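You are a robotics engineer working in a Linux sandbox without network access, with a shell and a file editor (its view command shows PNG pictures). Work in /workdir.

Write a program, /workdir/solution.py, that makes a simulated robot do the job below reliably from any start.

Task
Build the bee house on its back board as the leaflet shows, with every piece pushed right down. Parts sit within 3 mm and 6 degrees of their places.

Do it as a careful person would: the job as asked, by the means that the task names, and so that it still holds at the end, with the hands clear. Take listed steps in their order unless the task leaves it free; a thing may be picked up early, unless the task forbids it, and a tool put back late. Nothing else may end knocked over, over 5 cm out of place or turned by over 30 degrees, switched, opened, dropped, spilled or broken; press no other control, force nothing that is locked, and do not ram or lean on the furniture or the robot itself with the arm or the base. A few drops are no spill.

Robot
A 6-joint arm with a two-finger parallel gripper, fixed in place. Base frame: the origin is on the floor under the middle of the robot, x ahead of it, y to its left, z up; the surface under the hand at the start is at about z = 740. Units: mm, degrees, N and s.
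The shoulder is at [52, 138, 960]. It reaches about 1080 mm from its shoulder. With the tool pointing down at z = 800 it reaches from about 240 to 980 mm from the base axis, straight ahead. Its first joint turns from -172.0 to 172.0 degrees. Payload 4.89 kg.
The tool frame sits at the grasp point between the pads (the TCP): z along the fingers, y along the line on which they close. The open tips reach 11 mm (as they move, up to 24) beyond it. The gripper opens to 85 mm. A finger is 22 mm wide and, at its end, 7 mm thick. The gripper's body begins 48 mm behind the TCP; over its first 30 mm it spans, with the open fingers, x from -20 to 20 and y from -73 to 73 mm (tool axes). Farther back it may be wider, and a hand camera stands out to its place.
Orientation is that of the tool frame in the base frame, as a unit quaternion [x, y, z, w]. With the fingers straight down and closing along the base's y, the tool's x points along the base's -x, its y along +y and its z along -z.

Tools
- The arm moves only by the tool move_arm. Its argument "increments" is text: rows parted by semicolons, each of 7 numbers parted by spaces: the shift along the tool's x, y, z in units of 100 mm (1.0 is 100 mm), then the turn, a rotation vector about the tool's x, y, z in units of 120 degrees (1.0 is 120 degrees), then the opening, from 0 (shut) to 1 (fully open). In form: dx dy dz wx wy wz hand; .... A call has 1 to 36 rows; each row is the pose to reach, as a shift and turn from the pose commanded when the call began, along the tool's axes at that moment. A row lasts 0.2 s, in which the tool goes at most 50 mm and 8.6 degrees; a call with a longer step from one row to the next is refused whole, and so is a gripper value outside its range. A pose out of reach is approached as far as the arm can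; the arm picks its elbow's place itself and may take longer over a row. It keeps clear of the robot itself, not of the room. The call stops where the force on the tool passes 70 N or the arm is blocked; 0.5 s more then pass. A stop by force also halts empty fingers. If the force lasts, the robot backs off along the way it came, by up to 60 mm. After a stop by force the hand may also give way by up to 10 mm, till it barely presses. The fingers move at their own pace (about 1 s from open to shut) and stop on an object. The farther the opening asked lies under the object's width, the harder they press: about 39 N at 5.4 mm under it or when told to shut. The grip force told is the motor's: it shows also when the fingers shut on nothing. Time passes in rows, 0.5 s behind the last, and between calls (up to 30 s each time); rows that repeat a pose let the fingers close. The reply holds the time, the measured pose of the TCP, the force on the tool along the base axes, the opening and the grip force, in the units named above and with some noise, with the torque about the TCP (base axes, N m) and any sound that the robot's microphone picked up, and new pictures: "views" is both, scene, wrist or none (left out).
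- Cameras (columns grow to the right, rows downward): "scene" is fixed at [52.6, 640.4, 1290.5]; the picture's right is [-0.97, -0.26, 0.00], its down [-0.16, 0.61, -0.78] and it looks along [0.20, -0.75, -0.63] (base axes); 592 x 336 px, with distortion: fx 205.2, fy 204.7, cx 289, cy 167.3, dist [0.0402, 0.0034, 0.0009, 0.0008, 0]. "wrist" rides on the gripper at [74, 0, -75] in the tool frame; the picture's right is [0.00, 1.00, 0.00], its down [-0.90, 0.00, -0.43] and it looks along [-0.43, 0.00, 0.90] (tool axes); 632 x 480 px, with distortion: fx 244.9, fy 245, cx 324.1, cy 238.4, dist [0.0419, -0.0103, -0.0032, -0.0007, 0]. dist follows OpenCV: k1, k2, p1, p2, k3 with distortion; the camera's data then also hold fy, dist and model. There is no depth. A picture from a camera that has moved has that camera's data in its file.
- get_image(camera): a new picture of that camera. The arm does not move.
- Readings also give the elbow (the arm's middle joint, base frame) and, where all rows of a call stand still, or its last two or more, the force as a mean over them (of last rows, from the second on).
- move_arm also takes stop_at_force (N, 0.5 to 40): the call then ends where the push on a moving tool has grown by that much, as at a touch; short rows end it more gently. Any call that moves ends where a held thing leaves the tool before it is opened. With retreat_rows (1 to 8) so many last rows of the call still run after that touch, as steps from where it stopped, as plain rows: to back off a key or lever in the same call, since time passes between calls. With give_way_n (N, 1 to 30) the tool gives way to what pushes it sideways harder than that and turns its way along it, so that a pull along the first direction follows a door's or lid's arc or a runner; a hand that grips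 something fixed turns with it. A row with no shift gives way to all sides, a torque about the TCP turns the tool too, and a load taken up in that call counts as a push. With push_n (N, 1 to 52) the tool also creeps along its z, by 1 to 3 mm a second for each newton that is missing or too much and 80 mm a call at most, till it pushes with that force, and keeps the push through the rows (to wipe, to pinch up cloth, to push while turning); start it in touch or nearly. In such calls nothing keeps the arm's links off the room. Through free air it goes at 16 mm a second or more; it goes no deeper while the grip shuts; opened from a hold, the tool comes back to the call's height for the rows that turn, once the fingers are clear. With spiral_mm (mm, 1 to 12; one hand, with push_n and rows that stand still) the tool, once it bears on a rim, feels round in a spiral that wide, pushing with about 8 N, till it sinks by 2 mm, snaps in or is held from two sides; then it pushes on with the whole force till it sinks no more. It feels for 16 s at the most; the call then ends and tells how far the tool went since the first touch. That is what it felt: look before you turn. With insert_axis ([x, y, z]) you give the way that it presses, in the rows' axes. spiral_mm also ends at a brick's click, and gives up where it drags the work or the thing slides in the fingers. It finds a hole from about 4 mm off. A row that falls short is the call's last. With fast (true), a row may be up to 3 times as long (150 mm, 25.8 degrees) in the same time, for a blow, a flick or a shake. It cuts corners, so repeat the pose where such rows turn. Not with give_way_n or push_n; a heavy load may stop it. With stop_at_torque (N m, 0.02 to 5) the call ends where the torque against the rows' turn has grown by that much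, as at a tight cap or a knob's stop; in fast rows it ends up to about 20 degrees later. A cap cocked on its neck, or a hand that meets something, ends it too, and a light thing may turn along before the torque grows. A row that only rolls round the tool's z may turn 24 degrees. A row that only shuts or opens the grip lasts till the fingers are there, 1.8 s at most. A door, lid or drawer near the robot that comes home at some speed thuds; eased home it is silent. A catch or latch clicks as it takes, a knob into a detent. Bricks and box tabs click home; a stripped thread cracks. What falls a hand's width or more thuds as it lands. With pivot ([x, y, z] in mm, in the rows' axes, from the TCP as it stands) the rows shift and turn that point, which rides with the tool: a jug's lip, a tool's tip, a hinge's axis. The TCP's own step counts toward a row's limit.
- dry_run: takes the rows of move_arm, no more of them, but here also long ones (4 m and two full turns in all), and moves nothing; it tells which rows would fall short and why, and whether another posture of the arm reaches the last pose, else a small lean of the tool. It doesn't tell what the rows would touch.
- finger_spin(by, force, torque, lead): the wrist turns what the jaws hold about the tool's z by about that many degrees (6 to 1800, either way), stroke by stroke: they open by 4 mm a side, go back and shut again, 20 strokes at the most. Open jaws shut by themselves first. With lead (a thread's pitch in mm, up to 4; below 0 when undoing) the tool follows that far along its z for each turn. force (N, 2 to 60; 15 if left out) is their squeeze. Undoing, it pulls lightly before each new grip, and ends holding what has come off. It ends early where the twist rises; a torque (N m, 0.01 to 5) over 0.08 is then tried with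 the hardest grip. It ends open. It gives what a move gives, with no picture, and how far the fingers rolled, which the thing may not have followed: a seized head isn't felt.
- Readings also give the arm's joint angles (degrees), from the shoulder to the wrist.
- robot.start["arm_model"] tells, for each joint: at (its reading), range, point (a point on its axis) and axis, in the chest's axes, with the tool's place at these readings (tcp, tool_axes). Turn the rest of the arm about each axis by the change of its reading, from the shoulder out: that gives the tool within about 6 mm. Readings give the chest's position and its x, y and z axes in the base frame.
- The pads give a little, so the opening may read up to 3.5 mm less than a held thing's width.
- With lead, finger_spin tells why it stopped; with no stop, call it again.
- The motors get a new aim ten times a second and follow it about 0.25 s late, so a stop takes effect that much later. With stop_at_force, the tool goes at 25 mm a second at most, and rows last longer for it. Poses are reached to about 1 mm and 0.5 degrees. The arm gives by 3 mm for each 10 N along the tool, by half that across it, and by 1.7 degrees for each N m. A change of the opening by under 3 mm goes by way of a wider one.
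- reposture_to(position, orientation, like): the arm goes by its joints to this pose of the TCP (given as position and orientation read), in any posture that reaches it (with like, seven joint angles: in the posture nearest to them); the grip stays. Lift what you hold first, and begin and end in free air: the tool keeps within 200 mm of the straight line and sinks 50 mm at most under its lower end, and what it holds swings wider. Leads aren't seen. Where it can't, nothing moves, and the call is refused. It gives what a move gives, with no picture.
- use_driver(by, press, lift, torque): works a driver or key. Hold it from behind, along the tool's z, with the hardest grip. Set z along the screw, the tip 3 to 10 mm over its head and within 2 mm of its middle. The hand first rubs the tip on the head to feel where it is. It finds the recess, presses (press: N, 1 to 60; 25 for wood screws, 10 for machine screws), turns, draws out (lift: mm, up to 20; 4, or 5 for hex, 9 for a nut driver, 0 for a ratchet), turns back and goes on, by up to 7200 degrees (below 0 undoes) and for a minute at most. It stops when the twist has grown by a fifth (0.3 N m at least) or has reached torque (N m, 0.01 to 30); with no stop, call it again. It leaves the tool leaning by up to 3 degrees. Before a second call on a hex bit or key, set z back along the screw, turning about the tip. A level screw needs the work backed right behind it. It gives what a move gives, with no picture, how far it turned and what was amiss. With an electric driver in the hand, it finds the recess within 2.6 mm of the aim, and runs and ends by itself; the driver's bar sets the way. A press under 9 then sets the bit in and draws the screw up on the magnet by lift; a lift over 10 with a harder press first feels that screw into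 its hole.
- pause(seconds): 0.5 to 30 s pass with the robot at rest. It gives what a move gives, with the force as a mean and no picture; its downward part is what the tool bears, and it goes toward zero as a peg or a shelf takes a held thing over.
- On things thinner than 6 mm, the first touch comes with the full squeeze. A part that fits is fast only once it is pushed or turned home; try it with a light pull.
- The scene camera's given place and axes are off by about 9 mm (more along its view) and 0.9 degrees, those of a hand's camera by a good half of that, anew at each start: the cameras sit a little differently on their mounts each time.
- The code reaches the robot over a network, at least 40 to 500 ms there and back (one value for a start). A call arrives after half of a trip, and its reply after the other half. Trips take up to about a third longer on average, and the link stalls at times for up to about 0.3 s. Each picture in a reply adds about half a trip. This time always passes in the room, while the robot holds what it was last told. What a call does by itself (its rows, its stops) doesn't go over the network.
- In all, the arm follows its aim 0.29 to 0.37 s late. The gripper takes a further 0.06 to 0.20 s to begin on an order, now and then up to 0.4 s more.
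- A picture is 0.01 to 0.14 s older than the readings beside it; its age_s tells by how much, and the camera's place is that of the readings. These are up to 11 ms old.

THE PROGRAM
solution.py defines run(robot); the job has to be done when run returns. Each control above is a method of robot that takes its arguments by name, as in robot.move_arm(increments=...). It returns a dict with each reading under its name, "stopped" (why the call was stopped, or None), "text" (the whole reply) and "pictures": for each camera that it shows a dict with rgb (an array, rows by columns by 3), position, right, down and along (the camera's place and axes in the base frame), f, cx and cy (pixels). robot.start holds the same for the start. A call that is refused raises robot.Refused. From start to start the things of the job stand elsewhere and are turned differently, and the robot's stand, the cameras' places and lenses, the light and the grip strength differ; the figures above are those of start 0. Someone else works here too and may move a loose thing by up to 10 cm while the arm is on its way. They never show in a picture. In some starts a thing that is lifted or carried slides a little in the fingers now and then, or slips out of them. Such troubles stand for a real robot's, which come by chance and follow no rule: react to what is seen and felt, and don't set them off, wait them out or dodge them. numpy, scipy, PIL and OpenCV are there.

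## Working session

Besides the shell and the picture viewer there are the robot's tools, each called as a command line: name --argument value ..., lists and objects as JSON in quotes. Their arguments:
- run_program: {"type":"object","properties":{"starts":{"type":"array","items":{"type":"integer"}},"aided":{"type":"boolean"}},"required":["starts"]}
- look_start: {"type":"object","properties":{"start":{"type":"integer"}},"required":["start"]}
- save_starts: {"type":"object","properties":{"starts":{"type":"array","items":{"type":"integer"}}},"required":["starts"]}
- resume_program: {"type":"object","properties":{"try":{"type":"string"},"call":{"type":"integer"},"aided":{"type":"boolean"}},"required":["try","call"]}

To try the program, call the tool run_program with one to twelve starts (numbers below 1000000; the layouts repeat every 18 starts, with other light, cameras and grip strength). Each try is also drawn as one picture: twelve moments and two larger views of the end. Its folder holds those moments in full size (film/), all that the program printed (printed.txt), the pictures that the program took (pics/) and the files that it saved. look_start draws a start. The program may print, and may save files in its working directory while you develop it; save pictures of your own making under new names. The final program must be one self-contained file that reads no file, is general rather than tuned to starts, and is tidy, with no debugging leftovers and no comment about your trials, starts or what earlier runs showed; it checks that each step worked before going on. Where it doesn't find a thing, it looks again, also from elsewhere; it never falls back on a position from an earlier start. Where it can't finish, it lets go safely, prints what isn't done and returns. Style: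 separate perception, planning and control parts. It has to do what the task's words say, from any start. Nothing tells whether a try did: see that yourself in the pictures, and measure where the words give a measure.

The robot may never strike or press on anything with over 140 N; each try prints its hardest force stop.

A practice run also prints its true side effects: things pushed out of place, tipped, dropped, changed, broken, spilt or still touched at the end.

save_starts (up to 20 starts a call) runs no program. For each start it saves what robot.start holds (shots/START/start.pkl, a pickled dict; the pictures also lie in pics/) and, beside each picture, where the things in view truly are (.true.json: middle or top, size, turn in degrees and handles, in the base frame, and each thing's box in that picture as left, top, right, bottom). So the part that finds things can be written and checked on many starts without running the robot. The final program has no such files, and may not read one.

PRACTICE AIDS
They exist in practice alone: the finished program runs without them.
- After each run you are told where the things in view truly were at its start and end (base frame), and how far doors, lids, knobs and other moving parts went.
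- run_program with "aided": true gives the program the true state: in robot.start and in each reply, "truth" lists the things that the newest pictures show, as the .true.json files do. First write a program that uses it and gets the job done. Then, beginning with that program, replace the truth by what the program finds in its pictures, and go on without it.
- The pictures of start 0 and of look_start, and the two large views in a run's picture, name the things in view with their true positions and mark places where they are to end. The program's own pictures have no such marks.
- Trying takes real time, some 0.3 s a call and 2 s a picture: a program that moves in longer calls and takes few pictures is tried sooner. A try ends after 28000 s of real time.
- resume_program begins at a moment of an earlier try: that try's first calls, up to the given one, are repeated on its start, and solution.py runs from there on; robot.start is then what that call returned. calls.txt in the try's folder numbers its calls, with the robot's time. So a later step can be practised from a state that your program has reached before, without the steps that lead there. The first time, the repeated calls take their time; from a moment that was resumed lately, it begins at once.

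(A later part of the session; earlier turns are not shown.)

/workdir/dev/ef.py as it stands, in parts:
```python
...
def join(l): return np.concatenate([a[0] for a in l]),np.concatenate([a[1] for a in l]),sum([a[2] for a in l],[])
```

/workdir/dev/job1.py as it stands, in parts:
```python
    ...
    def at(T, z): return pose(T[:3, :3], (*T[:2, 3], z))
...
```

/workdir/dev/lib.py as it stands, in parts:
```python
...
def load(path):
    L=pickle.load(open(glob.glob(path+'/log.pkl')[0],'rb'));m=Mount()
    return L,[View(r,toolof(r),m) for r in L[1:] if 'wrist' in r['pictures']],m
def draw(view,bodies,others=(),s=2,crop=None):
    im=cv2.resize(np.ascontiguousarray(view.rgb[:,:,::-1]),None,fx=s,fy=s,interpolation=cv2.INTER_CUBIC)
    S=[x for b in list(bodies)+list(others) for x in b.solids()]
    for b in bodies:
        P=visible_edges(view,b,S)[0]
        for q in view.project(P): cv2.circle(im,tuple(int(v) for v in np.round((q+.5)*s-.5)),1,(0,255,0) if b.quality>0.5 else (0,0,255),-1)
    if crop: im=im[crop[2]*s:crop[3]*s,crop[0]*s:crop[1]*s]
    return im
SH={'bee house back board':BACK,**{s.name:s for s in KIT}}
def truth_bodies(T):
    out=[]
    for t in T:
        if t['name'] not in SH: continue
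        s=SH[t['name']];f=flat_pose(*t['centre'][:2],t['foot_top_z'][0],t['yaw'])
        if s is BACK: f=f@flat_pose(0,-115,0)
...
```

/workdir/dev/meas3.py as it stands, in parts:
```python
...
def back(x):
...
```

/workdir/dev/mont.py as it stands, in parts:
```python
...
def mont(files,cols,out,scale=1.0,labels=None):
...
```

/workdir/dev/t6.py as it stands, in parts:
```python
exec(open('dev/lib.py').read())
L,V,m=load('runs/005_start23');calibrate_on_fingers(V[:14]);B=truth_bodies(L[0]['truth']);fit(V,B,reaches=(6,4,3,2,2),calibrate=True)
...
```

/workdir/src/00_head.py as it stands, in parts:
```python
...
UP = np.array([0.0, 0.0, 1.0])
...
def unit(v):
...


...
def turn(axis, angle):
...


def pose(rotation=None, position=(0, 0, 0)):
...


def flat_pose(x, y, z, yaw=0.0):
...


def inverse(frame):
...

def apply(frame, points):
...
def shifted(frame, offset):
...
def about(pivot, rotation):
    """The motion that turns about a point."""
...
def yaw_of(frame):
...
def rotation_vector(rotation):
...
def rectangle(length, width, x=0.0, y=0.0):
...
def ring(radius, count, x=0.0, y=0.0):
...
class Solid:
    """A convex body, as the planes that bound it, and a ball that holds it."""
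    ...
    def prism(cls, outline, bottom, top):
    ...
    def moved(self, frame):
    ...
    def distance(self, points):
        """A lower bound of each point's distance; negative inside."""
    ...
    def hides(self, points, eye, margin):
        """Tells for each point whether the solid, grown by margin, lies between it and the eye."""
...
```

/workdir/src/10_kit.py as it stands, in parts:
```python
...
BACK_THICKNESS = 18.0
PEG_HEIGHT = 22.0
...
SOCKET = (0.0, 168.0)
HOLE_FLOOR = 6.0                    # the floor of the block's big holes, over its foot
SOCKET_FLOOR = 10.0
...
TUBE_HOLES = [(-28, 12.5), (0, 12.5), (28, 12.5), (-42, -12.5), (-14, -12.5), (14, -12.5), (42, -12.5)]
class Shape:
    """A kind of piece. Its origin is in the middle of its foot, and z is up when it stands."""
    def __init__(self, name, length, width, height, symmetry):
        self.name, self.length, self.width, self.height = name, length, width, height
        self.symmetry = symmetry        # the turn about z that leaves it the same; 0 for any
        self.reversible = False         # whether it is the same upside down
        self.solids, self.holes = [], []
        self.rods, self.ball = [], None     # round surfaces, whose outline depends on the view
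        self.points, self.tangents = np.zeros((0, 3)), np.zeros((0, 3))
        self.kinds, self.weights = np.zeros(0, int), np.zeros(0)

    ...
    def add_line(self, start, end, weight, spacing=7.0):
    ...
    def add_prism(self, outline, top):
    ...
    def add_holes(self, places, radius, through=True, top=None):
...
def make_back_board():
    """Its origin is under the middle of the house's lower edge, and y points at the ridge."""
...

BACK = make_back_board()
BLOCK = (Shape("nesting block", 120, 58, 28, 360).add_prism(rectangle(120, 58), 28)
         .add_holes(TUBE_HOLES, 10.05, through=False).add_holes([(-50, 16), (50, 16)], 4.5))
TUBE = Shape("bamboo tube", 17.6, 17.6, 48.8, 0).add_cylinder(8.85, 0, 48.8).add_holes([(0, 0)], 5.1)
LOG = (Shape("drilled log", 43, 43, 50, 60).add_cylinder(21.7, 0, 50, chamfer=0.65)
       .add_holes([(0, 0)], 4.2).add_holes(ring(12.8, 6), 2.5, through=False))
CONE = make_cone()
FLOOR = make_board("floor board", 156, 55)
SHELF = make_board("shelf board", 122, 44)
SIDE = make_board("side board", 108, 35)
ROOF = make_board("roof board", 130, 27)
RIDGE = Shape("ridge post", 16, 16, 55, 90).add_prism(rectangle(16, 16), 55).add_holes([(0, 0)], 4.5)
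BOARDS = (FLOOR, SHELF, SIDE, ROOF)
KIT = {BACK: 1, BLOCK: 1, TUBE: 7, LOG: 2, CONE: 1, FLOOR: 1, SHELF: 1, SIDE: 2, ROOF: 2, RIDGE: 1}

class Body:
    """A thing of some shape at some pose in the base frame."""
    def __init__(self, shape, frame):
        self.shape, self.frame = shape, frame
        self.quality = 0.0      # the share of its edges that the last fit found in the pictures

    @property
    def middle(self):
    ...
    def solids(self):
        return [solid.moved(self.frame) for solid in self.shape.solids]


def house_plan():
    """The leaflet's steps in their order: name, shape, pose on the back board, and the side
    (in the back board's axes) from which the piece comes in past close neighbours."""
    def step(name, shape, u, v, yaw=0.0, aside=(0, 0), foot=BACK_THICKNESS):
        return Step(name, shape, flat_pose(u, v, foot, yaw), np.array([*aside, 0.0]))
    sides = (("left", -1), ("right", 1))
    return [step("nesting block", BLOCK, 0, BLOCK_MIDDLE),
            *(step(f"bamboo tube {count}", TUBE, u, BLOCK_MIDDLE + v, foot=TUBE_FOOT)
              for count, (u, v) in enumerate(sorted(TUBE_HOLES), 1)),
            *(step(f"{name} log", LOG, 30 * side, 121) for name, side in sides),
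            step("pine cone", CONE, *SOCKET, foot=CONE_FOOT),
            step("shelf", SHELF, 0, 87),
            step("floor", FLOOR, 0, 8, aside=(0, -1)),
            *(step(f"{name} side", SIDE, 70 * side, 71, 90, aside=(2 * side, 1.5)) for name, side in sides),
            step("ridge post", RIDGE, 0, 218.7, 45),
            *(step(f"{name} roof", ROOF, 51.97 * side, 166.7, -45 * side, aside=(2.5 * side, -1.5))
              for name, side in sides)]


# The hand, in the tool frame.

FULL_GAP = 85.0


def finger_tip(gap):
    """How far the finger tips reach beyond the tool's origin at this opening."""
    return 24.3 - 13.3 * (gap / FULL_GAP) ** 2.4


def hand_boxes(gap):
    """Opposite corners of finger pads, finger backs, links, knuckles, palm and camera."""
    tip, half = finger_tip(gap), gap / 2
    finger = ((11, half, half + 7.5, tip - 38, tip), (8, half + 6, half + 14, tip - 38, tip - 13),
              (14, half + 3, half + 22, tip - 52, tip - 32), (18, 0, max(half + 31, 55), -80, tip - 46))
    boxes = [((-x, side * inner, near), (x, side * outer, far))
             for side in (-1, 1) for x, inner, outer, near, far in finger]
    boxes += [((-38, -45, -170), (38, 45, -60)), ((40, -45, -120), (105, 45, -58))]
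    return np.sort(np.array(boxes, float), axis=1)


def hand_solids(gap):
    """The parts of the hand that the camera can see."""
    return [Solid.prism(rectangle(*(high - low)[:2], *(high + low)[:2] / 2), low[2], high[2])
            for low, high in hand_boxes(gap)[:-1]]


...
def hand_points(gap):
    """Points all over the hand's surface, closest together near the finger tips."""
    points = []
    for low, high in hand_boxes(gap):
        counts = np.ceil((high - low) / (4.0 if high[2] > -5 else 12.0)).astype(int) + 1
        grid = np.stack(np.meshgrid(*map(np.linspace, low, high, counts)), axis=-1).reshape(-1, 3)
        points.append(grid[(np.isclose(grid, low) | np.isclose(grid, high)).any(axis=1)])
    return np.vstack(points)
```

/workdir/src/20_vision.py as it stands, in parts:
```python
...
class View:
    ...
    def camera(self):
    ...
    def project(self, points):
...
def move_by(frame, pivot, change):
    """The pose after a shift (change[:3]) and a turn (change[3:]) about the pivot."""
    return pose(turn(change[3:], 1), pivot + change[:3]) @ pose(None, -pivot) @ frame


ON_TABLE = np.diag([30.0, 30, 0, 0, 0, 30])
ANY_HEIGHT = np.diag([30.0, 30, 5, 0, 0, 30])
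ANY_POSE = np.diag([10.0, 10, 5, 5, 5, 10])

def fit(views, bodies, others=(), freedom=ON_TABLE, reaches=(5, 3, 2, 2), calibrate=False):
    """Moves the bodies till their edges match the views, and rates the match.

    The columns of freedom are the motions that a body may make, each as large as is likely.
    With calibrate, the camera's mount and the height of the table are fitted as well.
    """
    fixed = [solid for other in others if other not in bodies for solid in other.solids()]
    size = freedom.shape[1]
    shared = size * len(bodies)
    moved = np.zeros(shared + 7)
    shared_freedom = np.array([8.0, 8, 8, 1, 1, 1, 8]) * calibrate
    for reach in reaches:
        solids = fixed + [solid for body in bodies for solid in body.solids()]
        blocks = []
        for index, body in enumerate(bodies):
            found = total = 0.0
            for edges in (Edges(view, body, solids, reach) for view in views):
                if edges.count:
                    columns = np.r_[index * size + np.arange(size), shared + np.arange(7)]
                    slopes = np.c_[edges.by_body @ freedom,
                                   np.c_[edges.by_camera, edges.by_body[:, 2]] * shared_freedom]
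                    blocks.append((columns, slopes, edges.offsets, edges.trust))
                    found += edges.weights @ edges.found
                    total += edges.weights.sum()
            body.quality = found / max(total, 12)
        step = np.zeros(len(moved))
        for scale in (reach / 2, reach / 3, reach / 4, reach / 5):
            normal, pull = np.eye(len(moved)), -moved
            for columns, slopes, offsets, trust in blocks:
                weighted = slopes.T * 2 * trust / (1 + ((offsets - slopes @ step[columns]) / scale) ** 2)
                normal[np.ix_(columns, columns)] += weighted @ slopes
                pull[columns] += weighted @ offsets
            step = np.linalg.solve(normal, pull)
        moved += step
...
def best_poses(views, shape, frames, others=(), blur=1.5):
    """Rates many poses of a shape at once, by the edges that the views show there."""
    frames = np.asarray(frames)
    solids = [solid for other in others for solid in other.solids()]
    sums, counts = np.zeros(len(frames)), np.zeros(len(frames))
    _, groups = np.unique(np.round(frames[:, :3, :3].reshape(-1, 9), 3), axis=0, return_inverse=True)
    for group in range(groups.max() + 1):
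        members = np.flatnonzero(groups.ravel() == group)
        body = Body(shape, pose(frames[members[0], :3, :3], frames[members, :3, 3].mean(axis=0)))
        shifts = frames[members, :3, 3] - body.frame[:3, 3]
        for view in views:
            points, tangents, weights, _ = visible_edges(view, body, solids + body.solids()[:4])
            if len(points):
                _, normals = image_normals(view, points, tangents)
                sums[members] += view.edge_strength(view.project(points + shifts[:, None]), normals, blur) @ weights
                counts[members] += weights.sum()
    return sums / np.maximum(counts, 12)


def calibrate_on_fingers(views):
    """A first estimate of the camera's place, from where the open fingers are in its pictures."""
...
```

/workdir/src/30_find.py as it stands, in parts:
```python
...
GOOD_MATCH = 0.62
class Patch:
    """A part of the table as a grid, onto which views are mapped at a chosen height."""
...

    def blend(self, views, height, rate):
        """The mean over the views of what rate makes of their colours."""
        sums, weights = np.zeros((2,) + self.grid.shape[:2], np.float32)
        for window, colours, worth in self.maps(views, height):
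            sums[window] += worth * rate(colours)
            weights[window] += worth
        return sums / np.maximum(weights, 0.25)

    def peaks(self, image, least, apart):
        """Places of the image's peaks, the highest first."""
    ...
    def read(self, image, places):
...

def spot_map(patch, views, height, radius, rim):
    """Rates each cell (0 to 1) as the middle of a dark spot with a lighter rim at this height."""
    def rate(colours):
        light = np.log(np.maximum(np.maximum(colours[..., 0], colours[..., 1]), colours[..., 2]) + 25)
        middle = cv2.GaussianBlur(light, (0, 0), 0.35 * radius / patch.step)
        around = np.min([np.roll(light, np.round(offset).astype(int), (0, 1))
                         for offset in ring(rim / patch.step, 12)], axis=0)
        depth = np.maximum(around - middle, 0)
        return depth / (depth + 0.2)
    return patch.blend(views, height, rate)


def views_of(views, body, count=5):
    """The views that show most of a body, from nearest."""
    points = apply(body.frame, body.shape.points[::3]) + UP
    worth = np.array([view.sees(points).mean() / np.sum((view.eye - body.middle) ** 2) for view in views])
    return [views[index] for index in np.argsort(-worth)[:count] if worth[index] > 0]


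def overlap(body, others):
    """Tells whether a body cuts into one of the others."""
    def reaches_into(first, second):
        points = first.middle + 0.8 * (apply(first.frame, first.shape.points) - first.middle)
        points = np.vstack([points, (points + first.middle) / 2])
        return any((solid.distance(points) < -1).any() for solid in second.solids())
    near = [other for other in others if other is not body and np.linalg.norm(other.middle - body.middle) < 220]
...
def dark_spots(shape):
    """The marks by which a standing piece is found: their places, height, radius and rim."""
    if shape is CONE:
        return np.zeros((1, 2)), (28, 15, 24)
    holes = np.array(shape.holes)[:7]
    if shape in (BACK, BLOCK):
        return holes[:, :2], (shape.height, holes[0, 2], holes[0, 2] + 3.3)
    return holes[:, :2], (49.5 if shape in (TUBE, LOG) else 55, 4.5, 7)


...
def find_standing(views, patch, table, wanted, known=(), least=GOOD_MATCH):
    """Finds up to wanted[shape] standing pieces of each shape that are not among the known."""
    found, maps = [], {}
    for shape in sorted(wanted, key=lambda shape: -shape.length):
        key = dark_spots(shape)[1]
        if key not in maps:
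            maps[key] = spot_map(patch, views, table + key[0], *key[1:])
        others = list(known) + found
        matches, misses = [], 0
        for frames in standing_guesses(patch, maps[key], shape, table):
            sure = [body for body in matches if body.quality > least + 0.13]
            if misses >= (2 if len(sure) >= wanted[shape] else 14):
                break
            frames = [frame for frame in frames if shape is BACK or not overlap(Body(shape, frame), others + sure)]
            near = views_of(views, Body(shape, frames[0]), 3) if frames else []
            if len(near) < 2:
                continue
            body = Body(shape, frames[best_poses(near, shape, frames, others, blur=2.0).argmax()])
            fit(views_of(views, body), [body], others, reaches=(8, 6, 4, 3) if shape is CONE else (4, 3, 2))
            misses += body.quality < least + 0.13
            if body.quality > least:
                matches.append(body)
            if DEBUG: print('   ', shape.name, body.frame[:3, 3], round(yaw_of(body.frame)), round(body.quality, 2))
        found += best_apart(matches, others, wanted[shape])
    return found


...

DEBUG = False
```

View /workdir/dev/a.png

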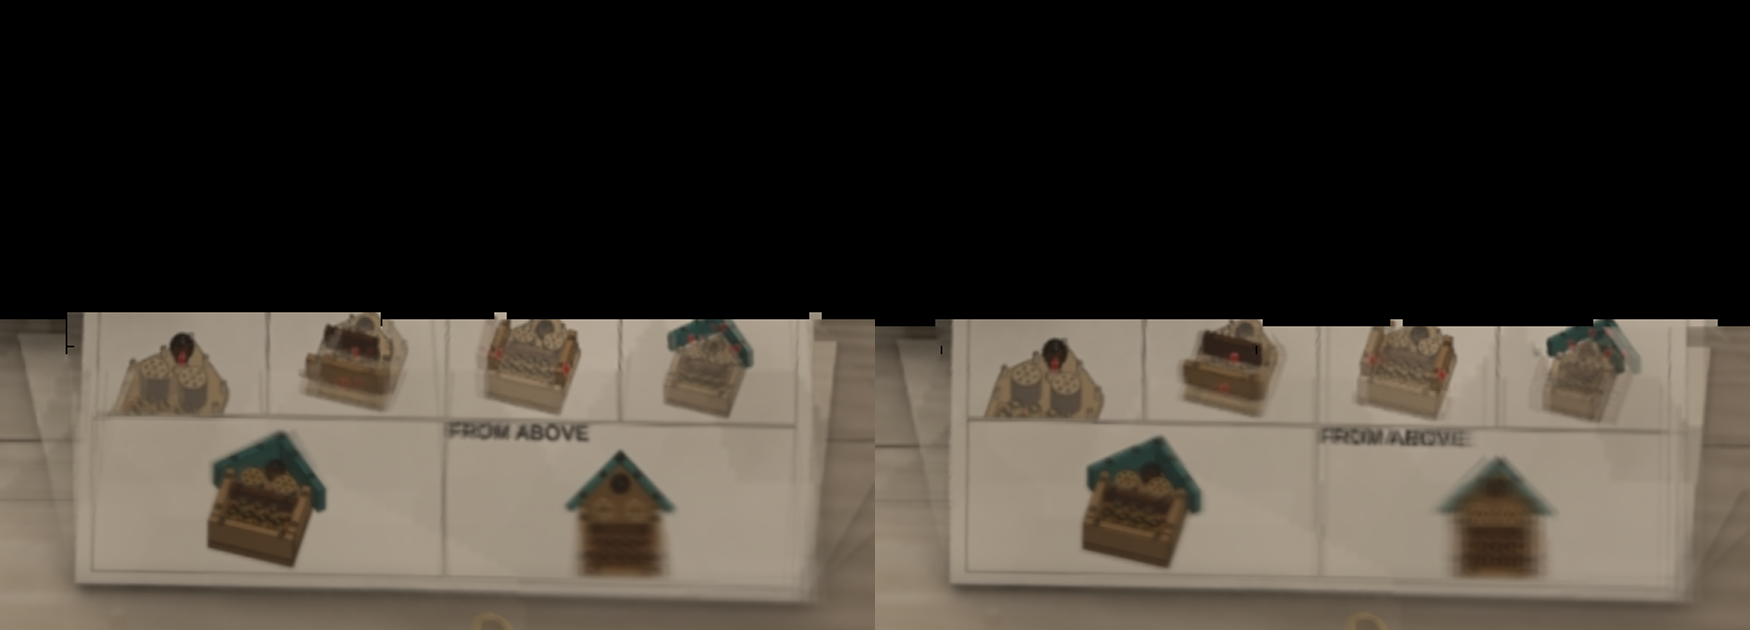

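```bash
cd /workdir && python3 - <<'E'
s=open('src/10_kit.py').read()
s=s.replace('''BACK = make_back_board()''','''def make_leaflet():
    """Its origin is in the middle of its lower edge, and y points out of its back."""
    leaflet = Shape("leaflet", 420, 60, 297, 360)
    leaflet.solids.append(Solid.prism(rectangle(430, 60, 0, 30), 0, 300))
    leaflet.add_line((-210, 0, 0), (210, 0, 0), 1.0)
    for x in (-210, 210):
        leaflet.add_line((x, 0, 0), (x, 0, 200), 1.0, spacing=4)
    return leaflet


BACK = make_back_board()''')
s=s.replace('''BOARDS = (FLOOR, SHELF, SIDE, ROOF)
''','''RACK = (Shape("tube rack", 180, 84, 10, 360).add_prism(rectangle(180, 84), 10)
        .add_holes([(23 * k, -23 if k % 2 else 23) for k in range(-3, 4)], 10.5, through=False))
LEAFLET, LEAFLET_LEAN = make_leaflet(), 26.0
REVERSIBLE = (FLOOR, SHELF, SIDE, ROOF, RIDGE, TUBE)        # the same upside down
ROUND = (TUBE, LOG, CONE)
''')
s=s.replace("        self.reversible = False         # whether it is the same upside down\n","")
s=s.replace("KIT = {BACK: 1, BLOCK: 1,","PIECES = {BLOCK: 1,")
s=s.replace('''        self.quality = 0.0      # the share of its edges that the last fit found in the pictures
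''','''        self.evidence = 0.0     # how much of its edges the pictures of the last fit should show
        self.quality = 0.0      # the share of that which they did show
''')
s=s.replace('''        return [solid.moved(self.frame) for solid in self.shape.solids]

''','''        return [solid.moved(self.frame) for solid in self.shape.solids]

    def hull(self):
        """Points that show how far it reaches."""
        points = self.shape.points
        if self.shape.ball:
            centre, radii = self.shape.ball
            points = np.vstack([points, centre + radii * unit(np.mgrid[-2:3, -2:3, -2:3].reshape(3, -1).T)])
        return apply(self.frame, points)


def solids_of(bodies, but=None):
    return [solid for body in bodies if body is not but for solid in body.solids()]


def twins(shape):
    """The motions that leave a piece the same."""
    turns = [pose(turn(UP, yaw)) for yaw in range(0, 360, shape.symmetry or 15)]
    flip = about(shape.height / 2 * UP, turn((1, 0, 0), 180))
    return turns + [each @ flip for each in turns if shape in REVERSIBLE]


def resting_poses(shape):
    """The ways in which a piece can rest on the origin, standing first."""
    tips = [((0, 1, 0), 0), ((0, 1, 0), 76 if shape is CONE else 90)]
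    if shape.length > shape.width:
        tips += [((1, 0, 0), 90)]
    if shape is BLOCK:
        tips += [((1, 0, 0), -90), ((0, 1, 0), -90)]
    if shape in (BLOCK, LOG):
        tips += [((1, 0, 0), 180)]
    bodies = [Body(shape, pose(turn(*tip))) for tip in tips]
    return [shifted(body.frame, (*-body.middle[:2], -body.hull()[:, 2].min())) for body in bodies]


def turns_needed(shape, frame):
    """How many quarter turns in the hand it takes to stand a piece up."""
    x, y, z = frame[2, :3]
    if z > 0.8 or (z < -0.8 and shape in REVERSIBLE):
        return 0
    return 1 if z > -0.8 and (abs(x) > abs(y) or shape.length == shape.width) else 2

''')
i=s.index('def house_plan():');j=s.index('# The hand, in the tool frame.')
s=s[:i]+'''# A step puts a piece at a place on its carrier. It meets its pegs or hole at the height entry over
# that place, and passes close neighbours on its way down by keeping aside (in the carrier's axes).
Step = collections.namedtuple("Step", "name shape carrier place entry aside")


def leaflet_steps():
    def on_pegs(name, shape, u, v, yaw=0.0, aside=(0, 0)):
        return Step(name, shape, BACK, flat_pose(u, v, BACK_THICKNESS, yaw), PEG_HEIGHT, (*aside, 0))

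    def in_hole(name, shape, carrier, u, v, floor):
        return Step(name, shape, carrier, flat_pose(u, v, floor), carrier.height - floor, (0, 0, 0))

    sides = (("left", -1), ("right", 1))
    return [on_pegs("nesting block", BLOCK, 0, 47.5),
            *(in_hole(f"bamboo tube {count}", TUBE, BLOCK, u, v, HOLE_FLOOR)
              for count, (u, v) in enumerate(sorted(TUBE_HOLES), 1)),
            *(on_pegs(f"{name} log", LOG, 30 * side, 121) for name, side in sides),
            in_hole("pine cone", CONE, BACK, *SOCKET, SOCKET_FLOOR),
            on_pegs("shelf", SHELF, 0, 87),
            on_pegs("floor", FLOOR, 0, 8),
            *(on_pegs(f"{name} side", SIDE, 70 * side, 71, 90, (2 * side, 1.5)) for name, side in sides),
            on_pegs("ridge post", RIDGE, 0, 218.7, 45),
            *(on_pegs(f"{name} roof", ROOF, 51.97 * side, 166.7, -45 * side, (2.5 * side, -1.5))
              for name, side in sides)]


'''+s[j:]
s=s.replace('''    """Opposite corners of finger pads, finger backs, links, knuckles, palm and camera."""
    tip, half = finger_tip(gap), gap / 2
    finger = ((11, half, half + 7.5, tip - 38, tip), (8, half + 6, half + 14, tip - 38, tip - 13),
              (14, half + 3, half + 22, tip - 52, tip - 32), (18, 0, max(half + 31, 55), -80, tip - 46))''','''    """Opposite corners of finger pads, finger backs, links, knuckles, palm, camera and wrist."""
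    tip, half = finger_tip(gap), gap / 2
    finger = ((11, half, half + 7.5, tip - 38, tip), (8, half + 6, half + 11, tip - 8, tip - 3),
              (8, half + 6, half + 14, tip - 38, tip - 8),
              (14, half + 3, half + 22, tip - 52, tip - 32), (18, 0, max(half + 31, 55), -80, tip - 46))''')
s=s.replace("((40, -45, -120), (105, 45, -58))]","((40, -45, -120), (105, 45, -58)),\n              ((-50, -50, -300), (50, 50, -170))]")
s=s.replace("hand_boxes(gap)[:-1]","hand_boxes(gap)[:-2]")
s=s.replace("(4.0 if high[2] > -5 else 12.0)","(4.0 if high[2] > -5 else 12.0 if high[2] > -100 else 25.0)")
open('src/10_kit.py','w').write(s)

s=open('src/20_vision.py').read()
s=s.replace("            body.quality = found / max(total, 12)\n","            body.evidence, body.quality = total, found / max(total, 12)\n")
s=s.replace("    return pose(turn(change[3:], 1), pivot + change[:3]) @ pose(None, -pivot) @ frame","    return shifted(about(pivot, turn(change[3:], 1)) @ frame, change[:3])")
s=s.replace("    fixed = [solid for other in others if other not in bodies for solid in other.solids()]","    fixed = solids_of(other for other in others if other not in bodies)")
s=s.replace("        solids = fixed + [solid for body in bodies for solid in body.solids()]","        solids = fixed + solids_of(bodies)")
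s=s.replace("    solids = [solid for other in others for solid in other.solids()]","    solids = solids_of(others)")
s=s.replace("ANY_HEIGHT = np.diag([30.0, 30, 5, 0, 0, 30])\n","")
open('src/20_vision.py','w').write(s)

s=open('src/30_find.py').read()
s=s.replace('''        sums, weights = np.zeros((2,) + self.grid.shape[:2], np.float32)
''','''        sums, weights = np.zeros(self.grid.shape[:2], kind), np.zeros(self.grid.shape[:2], np.float32)
''').replace("def blend(self, views, height, rate):","def blend(self, views, height, rate, kind=np.float32):")
s=s.replace('''def spot_map(patch, views, height, radius, rim):
    """Rates each cell (0 to 1) as the middle of a dark spot with a lighter rim at this height."""''','''def spot_map(patch, views, height, radius, rim, gaps=0):
    """Rates each cell (0 to 1) as the middle of a dark spot with a lighter rim at this height."""''')
s=s.replace('''        around = np.min([np.roll(light, np.round(offset).astype(int), (0, 1))
                         for offset in ring(rim / patch.step, 12)], axis=0)
''','''        around = [np.roll(light, np.round(offset).astype(int), (0, 1)) for offset in ring(rim / patch.step, 12)]
        around = np.sort(around, axis=0)[gaps] if gaps else np.min(around, axis=0)
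''')
s=s.replace("return np.zeros((1, 2)), (28, 15, 24)","return np.zeros((1, 2)), (28, 15, 24, 4)")
s=s.replace("their places, height, radius and rim.","their places, and what spot_map needs.")
s=s.replace("if shape in (BACK, BLOCK):","if shape in (BACK, BLOCK, RACK):")
s=s.replace("apply(body.frame, body.shape.points[::3]) + UP","body.hull()[::3] + UP")
s=s.replace("0.8 * (apply(first.frame, first.shape.points) - first.middle)","0.8 * (first.hull() - first.middle)")
s=s.replace("solid.distance(points) < -1)","solid.distance(points) < -2)")
s=s.replace('''
DEBUG = False''','')
s=s.replace("            if DEBUG: print('   ', shape.name, body.frame[:3, 3], round(yaw_of(body.frame)), round(body.quality, 2))\n","")
s=s.rstrip('\n')+'''


def edge_map(patch, views, height):
    """The edges at a height: complex numbers whose angle is twice that of the edge's normal."""
    def rate(colours):
        light = cv2.GaussianBlur(np.log(colours + 25), (0, 0), 0.9)
        slope = (cv2.Sobel(light, cv2.CV_32F, 1, 0) + 1j * cv2.Sobel(light, cv2.CV_32F, 0, 1)) / 8
        doubled = (slope ** 2).sum(axis=2)
        return doubled / (np.abs(doubled) + 0.03 ** 2)
    return patch.blend(views, height, rate, np.complex64)


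def outline_guesses(patch, views, bodies, period, spectra):
    """Level motions that may bring bodies, modelled over the origin, to where the views show them.

    The likeliest come first. spectra keeps the transformed edge maps for later calls.
    """
    eye, solids, parts = np.array([3.0, 2.0, 5000.0]), solids_of(bodies), []
    for body in bodies:
        points, tangents, weights, _ = body.shape.edges(apply(inverse(body.frame), eye))
        parts.append(np.c_[apply(body.frame, points), tangents @ body.frame[:3, :3].T, weights])
    edges = np.vstack(parts)
    edges = edges[(np.abs(edges[:, 5]) < 0.7) & (edges[:, 2] > edges[:, 2].min() + 3)]
    for solid in solids:
        edges = edges[~solid.hides(edges[:, :3], eye, -0.5)]
    heights = 5 * np.round(edges[:, 2] / 5).astype(int)
    levels = [level for level in np.unique(heights) if np.mean(heights == level) > 0.08]
    size = [fft.next_fast_len(count) for count in patch.grid.shape[:2]]
    for level in levels:
        if level not in spectra:
            spectra[level] = fft.fft2(edge_map(patch, views, level), size)
    places, normals = edges[:, 0] + 1j * edges[:, 1], -edges[:, 6] * (edges[:, 3] + 1j * edges[:, 4]) ** 2
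    best, best_yaw = np.zeros((2,) + patch.grid.shape[:2])
    for yaw in np.arange(0, period, min(100 * patch.step / np.abs(places).max(), 6)):
        spin, product = np.exp(1j * np.radians(yaw)), 0
        for level in levels:
            cells = np.round(places[heights == level] * spin / patch.step)
            template = np.zeros(size, np.complex64)
            np.add.at(template, (cells.imag.astype(int) % size[0], cells.real.astype(int) % size[1]),
                      normals[heights == level] * spin ** 2)
            product = product + spectra[level] * fft.fft2(template).conj()
        score = fft.ifft2(product).real[:best.shape[0], :best.shape[1]] / edges[:, 6].sum()
        best_yaw[score > best] = yaw
        best = np.maximum(best, score)
    return [flat_pose(*peak, 0, patch.read(best_yaw, [peak])[0]) for peak in patch.peaks(best, 0.12, 8)[:60]]


def find_fallen(views, patch, floor, shape, known, freedom, spectra):
    """Matches for a piece that rests at the height floor in any way but standing."""
    matches = []
    for rest in resting_poses(shape)[1:]:
        rest = shifted(rest, floor * UP)
        period = 180 if shape in REVERSIBLE + (LOG,) else 360
        guesses = (Body(shape, motion @ rest)
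                   for motion in outline_guesses(patch, views, [Body(shape, rest)], period, spectra))
        for body in itertools.islice((body for body in guesses if not overlap(body, known)), 6):
            near = views_of(views, body)
            if len(near) < 2:
                continue
            if shape in (LOG, CONE):
                frames = [about(body.middle, turn(UP, yaw)) @ body.frame @ pose(turn(UP, spin))
                          for yaw in (0, 180) for spin in range(0, shape.symmetry or 1, 10)]
                body.frame = frames[best_poses(near, shape, frames, known).argmax()]
            fit(near, [body], known, freedom, reaches=(6, 4, 3, 2))
            if body.quality > GOOD_MATCH:
                matches.append(body)
    return matches


def find_leaflet(views, back, table):
    """The leaflet, which leans somewhere behind the back board, or None."""
    def placed(x, y, yaw):
        return flat_pose(x, y, table, yaw) @ pose(turn((0, 1, 0), LEAFLET_LEAN) @ turn(UP, -90))
    near = views_of(views, Body(LEAFLET, placed(*(back.middle[:2] + (200, -150)), 0)), 6)
    best = np.r_[back.middle[:2] + (250, -100), 0]
    for spans, steps, blur in (((180, 300, 3), (4, 8, 1.5), 3.0), ((6, 12, 1.5), (1.5, 2, 0.75), 1.5)):
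        axes = [np.arange(-span, span + 0.01, step) for span, step in zip(spans, steps)]
        trials = best + np.array(list(itertools.product(*axes)))
        scores = best_poses(near, LEAFLET, [placed(*trial) for trial in trials], blur=blur)
        best = trials[scores.argmax()]
    return Body(LEAFLET, placed(*best)) if scores.max() > 0.1 else None
'''
open('src/30_find.py','w').write(s)
s=open('dev/lib.py').read()
s=s.replace("for s in KIT}","for s in PIECES}")
open('dev/lib.py','w').write(s)
E
cat > dev/t2.py <<'E'
exec(open('dev/lib.py').read())
ims=[]
for s in map(int,sys.argv[1:]):
    L,V,m=load(f'runs/005_start{s}')
    calibrate_on_fingers(V[:14])
    P=Patch((280,-700),(1080,850))
    t=time.time()
    B=find_standing(V[:14],P,740,{BACK:1},least=0.3);t1=time.time()
    print(s,[(b.shape.name,round(b.quality,2)) for b in B])
    fit(V,B,reaches=(6,4,3,2,2),calibrate=True);t2=time.time()
    table=B[0].frame[2,3];print('  ',m.correction[:3,3],rotation_vector(m.correction[:3,:3]),table)
    B+=find_standing(V,P,table,{**PIECES,RACK:1},B);t3=time.time()
    fit(V,B,reaches=(3,2),calibrate=True);t4=time.time();table=B[0].frame[2,3]
    lf=find_leaflet(V,B[0],table);t5=time.time()
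    print('  ',m.correction[:3,3],rotation_vector(m.correction[:3,:3]),table,len(B),'t',round(t1-t),round(t2-t1),round(t3-t2),round(t4-t3),round(t5-t4),lf and (lf.frame[:3,3],yaw_of(lf.frame)))
    print('  ',' '.join(f'{b.shape.name[:5]}:{b.quality:.2f}' for b in B))
    for T in truth_bodies(L[0]['truth']):
        d=min([np.linalg.norm(b.middle-T.middle) for b in B if b.shape is T.shape]+[99])
        if d>1.5: print('   MISS',T.shape.name,T.middle,d)
    if lf: lf.quality=1;ims.append(draw(V[14],[lf]+B,s=1))
    pickle.dump((m.correction,[(b.shape.name,b.frame) for b in B+[lf] if b]),open(f'dev/world{s}.pkl','wb'))
mont(ims,3,f'dev/a{sys.argv[1]}.png')
E
(python3 dev/t2.py 18 19 21 & python3 dev/t2.py 23 24 26; wait); python3 dev/mont.py dev/a.png 1 1 dev/a18.png dev/a23.png
```

```text
18 [('back board', np.float64(0.67))]
   [5.32 3.56 4.39] [ 0.19 -0.34 -0.36] 740.2618211837389
   [5.31 3.46 4.43] [ 0.18 -0.34 -0.37] 740.5880691777455 19 t 7 1 12 2 9 (array([897.77, -26.5 , 740.59]), np.float64(-93.0))
   back :0.92 tube :0.78 floor:0.96 roof :0.95 roof :0.97 shelf:0.98 nesti:0.96 side :0.96 side :0.97 drill:0.99 drill:0.99 pine :0.84 bambo:0.95 bambo:0.93 bambo:0.86 bambo:0.93 bambo:0.88 bambo:0.88 bambo:0.85
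   MISS ridge post [979.  393.  767.5] 99
19 [('back board', np.float64(0.53))]
   [ 1.83 -3.69 -1.6 ] [ 0.17  0.5  -0.74] 739.9448183897969
   [ 1.71 -3.43 -1.79] [ 0.19  0.5  -0.76] 740.5379887615496 20 t 8 1 9 2 8 (array([960.65,   6.79, 740.54]), np.float64(-87.0))
   back :0.92 tube :0.75 floor:0.96 roof :0.97 roof :0.97 shelf:0.96 nesti:0.98 side :0.96 side :0.95 drill:0.99 drill:0.98 pine :0.83 bambo:0.91 bambo:0.94 bambo:0.91 bambo:0.91 bambo:0.93 bambo:0.92 bambo:0.90 ridge:0.78
21 [('back board', np.float64(0.81))]
   [2.89 1.25 2.89] [-0.15 -0.11 -0.19] 740.5884369285372
   [3.01 1.42 2.91] [-0.12 -0.13 -0.2 ] 740.9258222590165 20 t 7 1 9 2 11 (array([816.45, 107.53, 740.93]), np.float64(-92.25))
   back :0.89 tube :0.76 floor:0.96 roof :0.97 roof :0.88 shelf:0.96 nesti:0.94 side :0.94 side :0.91 drill:0.99 drill:0.99 pine :0.85 bambo:0.94 bambo:0.93 bambo:0.93 bambo:0.97 bambo:0.91 bambo:0.90 bambo:0.87 ridge:0.85
23 [('back board', np.float64(0.67))]
   [-4.24  3.43 10.54] [-0.41 -0.48  0.08] 740.2392101435752
   [-4.23  3.95 10.43] [-0.33 -0.48  0.09] 740.8229037949775 20 t 17 1 9 2 12 (array([804.75, 146.91, 740.82]), np.float64(-91.5))
   back :0.90 tube :0.73 floor:0.96 roof :0.98 roof :0.98 shelf:0.98 nesti:0.96 side :0.97 side :0.98 drill:1.00 drill:0.98 pine :0.83 bambo:0.95 bambo:0.97 bambo:0.90 bambo:0.91 bambo:0.89 bambo:0.92 bambo:0.91 ridge:0.87
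24 [('back board', np.float64(0.56))]
   [-1.36 -0.81  2.62] [ 0.16 -0.34 -0.5 ] 740.3809254424987
   [-1.21 -0.75  2.72] [ 0.18 -0.39 -0.51] 740.6700439594916 19 t 16 1 9 2 8 (array([ 956.12, -334.01,  740.67]), np.float64(-91.5))
   back :0.89 tube :0.74 floor:0.96 roof :0.94 roof :0.93 shelf:0.89 nesti:0.97 side :0.95 side :0.97 drill:0.99 drill:0.90 pine :0.86 bambo:0.91 bambo:0.88 bambo:0.80 bambo:0.77 bambo:0.81 bambo:0.78 ridge:0.81
   MISS bamboo tube [ 767.  -343.   768.4] 99
   MISS bamboo tube [ 886.  -353.   764.4] 1.5375852211242933
26 [('back board', np.float64(0.8))]
   [-0.62 -3.08  1.79] [-0.3  -0.09 -0.03] 740.104471194937
   [-0.54 -3.26  1.85] [-0.34 -0.11 -0.05] 740.5633837643162 19 t 7 1 10 2 7 (array([934.73,  86.14, 740.56]), np.float64(-88.5))
   back :0.91 tube :0.60 floor:0.96 roof :0.95 roof :0.94 shelf:0.91 nesti:0.95 side :0.97 side :0.95 drill:0.99 drill:0.99 pine :0.83 bambo:0.96 bambo:0.95 bambo:0.97 bambo:0.94 bambo:0.90 bambo:0.92 ridge:0.88
   MISS bamboo tube [773.  120.  768.4] 99
```

View /workdir/dev/a.png

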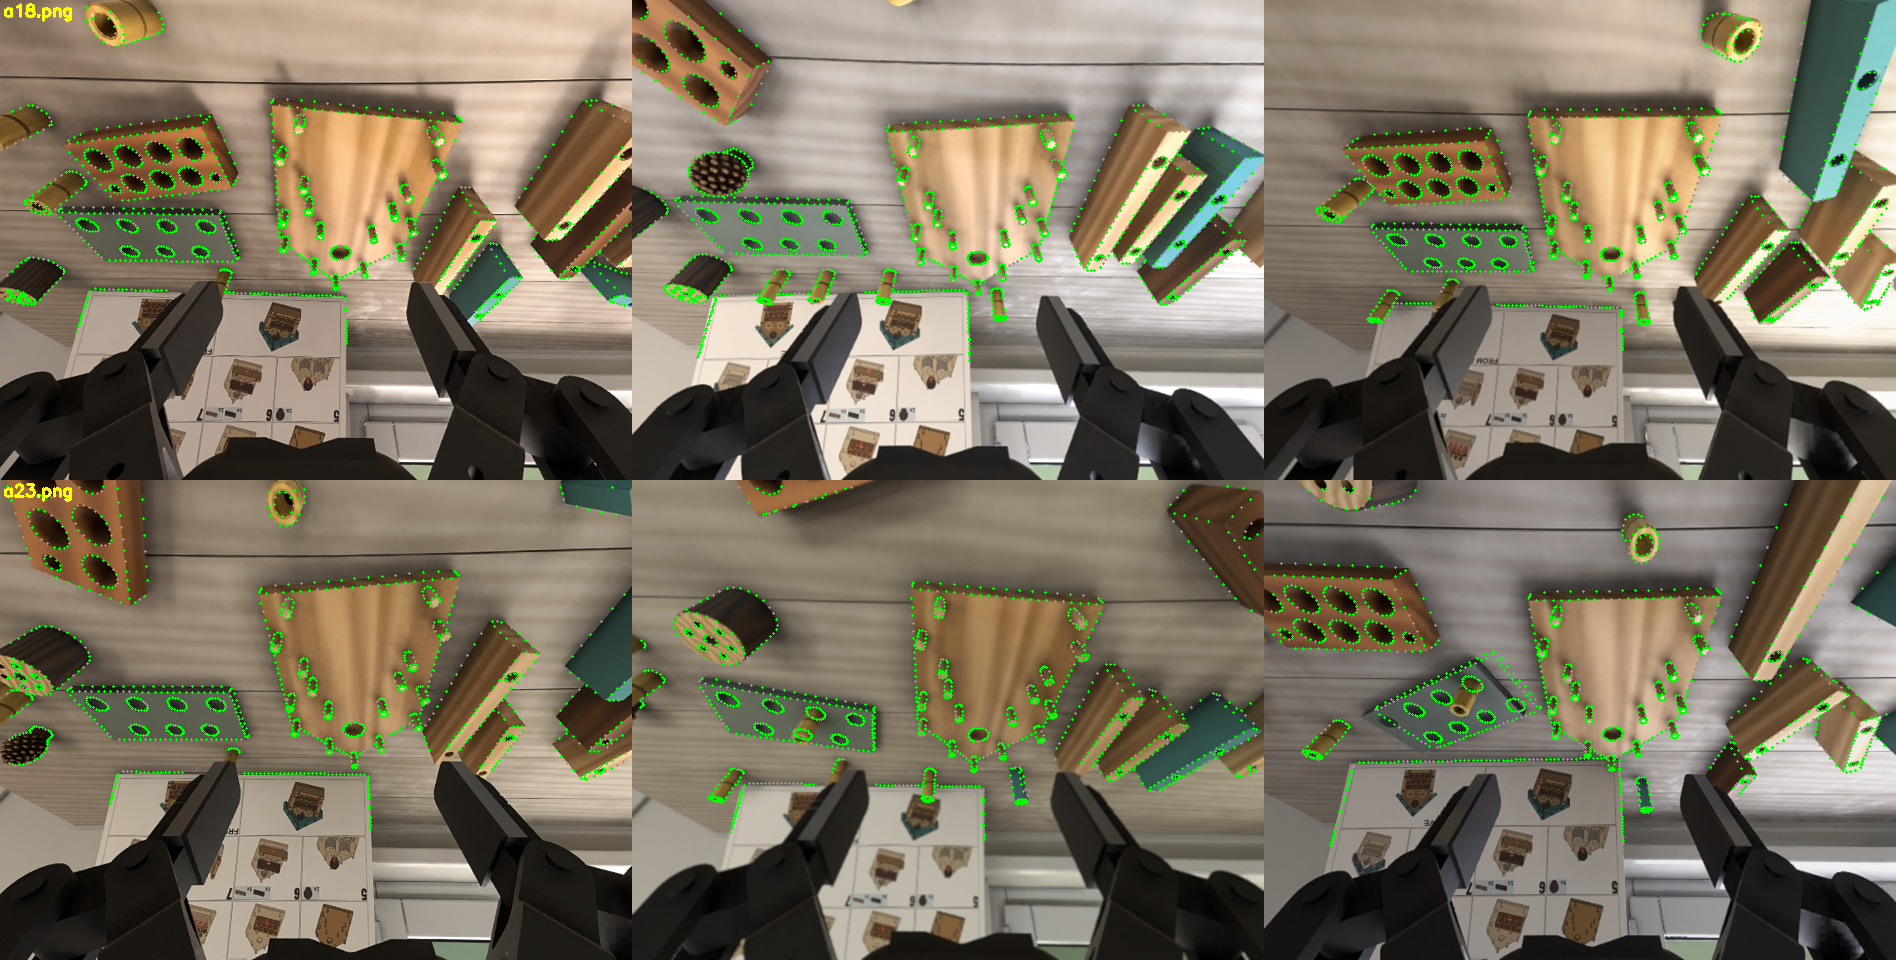

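```bash
cd /workdir && cat > dev/t7.py <<'E'
exec(open('dev/lib.py').read())
NAMES={s.name:s for s in list(PIECES)+[BACK,RACK,LEAFLET]}
def world(s):
    L,V,m=load(f'runs/005_start{s}');m.correction,B=pickle.load(open(f'dev/world{s}.pkl','rb'))
    return L,V,m,[Body(NAMES[n],f) for n,f in B]
if __name__=='__main__':
  ims=[]
  for s,p in ((26,(773,120)),(24,(767,-343))):
    L,V,m,B=world(s)
    B=[b for b in B if b.shape is not RACK]
    for lift in (0,4):
        b=Body(TUBE,flat_pose(*p,740.3+lift));vs=views_of(V,b);fit(vs,[b],B,reaches=(4,3,2));print(s,lift,b.frame[:3,3],b.quality)
    P=Patch.around(np.array(p,float),60);sm=spot_map(P,V,789.8,4.5,7);print(P.peaks(sm,.05,9),P.read(sm,P.peaks(sm,.05,9)))
    for v in vs[:4]:
        q=v.project(b.middle).astype(int);ims.append(draw(v,[b],B,s=4,crop=(q[0]-40,q[0]+40,max(q[1]-40,0),q[1]+40)))
  mont(ims,4,'dev/a.png')
  for s in (18,21,23):
    L,V,m,B=world(s);r=[b for b in B if b.shape is RACK][0];vs=views_of(V,r,6);res=[]
    for h in (8,10,12,14):
      for l,w,rad in ((180,84,10.5),(178,86,10.5),(178,84,10.5),(178,86,10),(178,86,11),(178,82,10.5)):
        S=Shape('r',l,w,h,360).add_prism(rectangle(l,w),h).add_holes([(23 * k, -23 if k % 2 else 23) for k in range(-3, 4)], rad, through=False)
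        b=Body(S,r.frame);fit(vs,[b],[x for x in B if x is not r],reaches=(3,2));res.append((round(b.quality,2),h,l,w,rad))
    print(sorted(res)[-4:])
E
python3 dev/t7.py
```

```text
26 0 [772.92 119.35 740.3 ] 0.49105461393596983
26 4 [773.16 120.2  744.3 ] 0.9029080675422139
[[774.25 118.75]
 [718.    62.5 ]
 [723.   101.25]
 [713.    87.5 ]
 [828.   133.75]
 [830.5  121.25]
 [713.   107.5 ]
 [778.   135.  ]
 [723.    85.  ]
 [790.5  122.5 ]
 [831.75 165.  ]
 [808.    67.5 ]
 [821.75  61.25]
 [791.75 102.5 ]
 [776.75  62.5 ]
 [820.5  125.  ]
 [799.25 100.  ]
 [721.75 116.25]
 [783.    65.  ]
 [800.5   85.  ]
 [775.5  106.25]
 [773.   150.  ]
 [806.75 163.75]
 [828.    97.5 ]
 [764.25  61.25]
 [820.5   73.75]
 [785.5  178.75]
 [789.25 150.  ]] [0.69 0.28 0.16 0.15 0.13 0.13 0.12 0.11 0.1  0.1  0.09 0.08 0.08 0.08 0.08 0.07 0.07 0.07 0.07 0.06 0.06 0.06 0.06 0.06 0.06 0.06 0.05 0.05]
24 0 [ 767.5  -344.98  740.3 ] 0.4679023508137432
24 4 [ 766.47 -344.21  744.3 ] 0.8829113924050632
[[ 768.25 -345.5 ]
 [ 777.   -386.75]
 [ 785.75 -349.25]
 [ 734.5  -398.  ]
 [ 743.25 -360.5 ]
 [ 742.   -379.25]
 [ 788.25 -369.25]
 [ 797.   -330.5 ]
 [ 774.5  -295.5 ]
 [ 742.   -401.75]
 [ 764.5  -285.5 ]
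 [ 775.75 -401.75]
 [ 794.5  -313.  ]
 [ 718.25 -354.25]
 [ 709.5  -391.75]
 [ 764.5  -296.75]
 [ 750.75 -381.75]
 [ 729.5  -354.25]
 [ 792.   -295.5 ]
 [ 745.75 -305.5 ]
 [ 744.5  -310.5 ]
 [ 720.75 -400.5 ]
 [ 760.75 -314.25]
 [ 814.5  -284.25]
 [ 727.   -363.  ]
 [ 763.25 -328.  ]
 [ 729.5  -390.5 ]
 [ 730.75 -385.5 ]
 [ 724.5  -374.25]
 [ 728.25 -369.25]] [0.63 0.2  0.19 0.16 0.14 0.14 0.12 0.12 0.11 0.11 0.1  0.1  0.1  0.1  0.09 0.09 0.08 0.07 0.07 0.07 0.07 0.07 0.06 0.06 0.06 0.06 0.06 0.05 0.05 0.05]
[(np.float64(0.95), 12, 178, 86, 10.5), (np.float64(0.95), 12, 178, 86, 11), (np.float64(0.97), 12, 178, 84, 10.5), (np.float64(0.98), 12, 180, 84, 10.5)]
[(np.float64(0.87), 12, 178, 86, 11), (np.float64(0.9), 12, 178, 86, 10.5), (np.float64(0.94), 12, 178, 84, 10.5), (np.float64(0.96), 12, 180, 84, 10.5)]
[(np.float64(0.9), 12, 178, 86, 10.5), (np.float64(0.92), 12, 178, 86, 11), (np.float64(0.96), 12, 178, 84, 10.5), (np.float64(0.96), 12, 180, 84, 10.5)]
```

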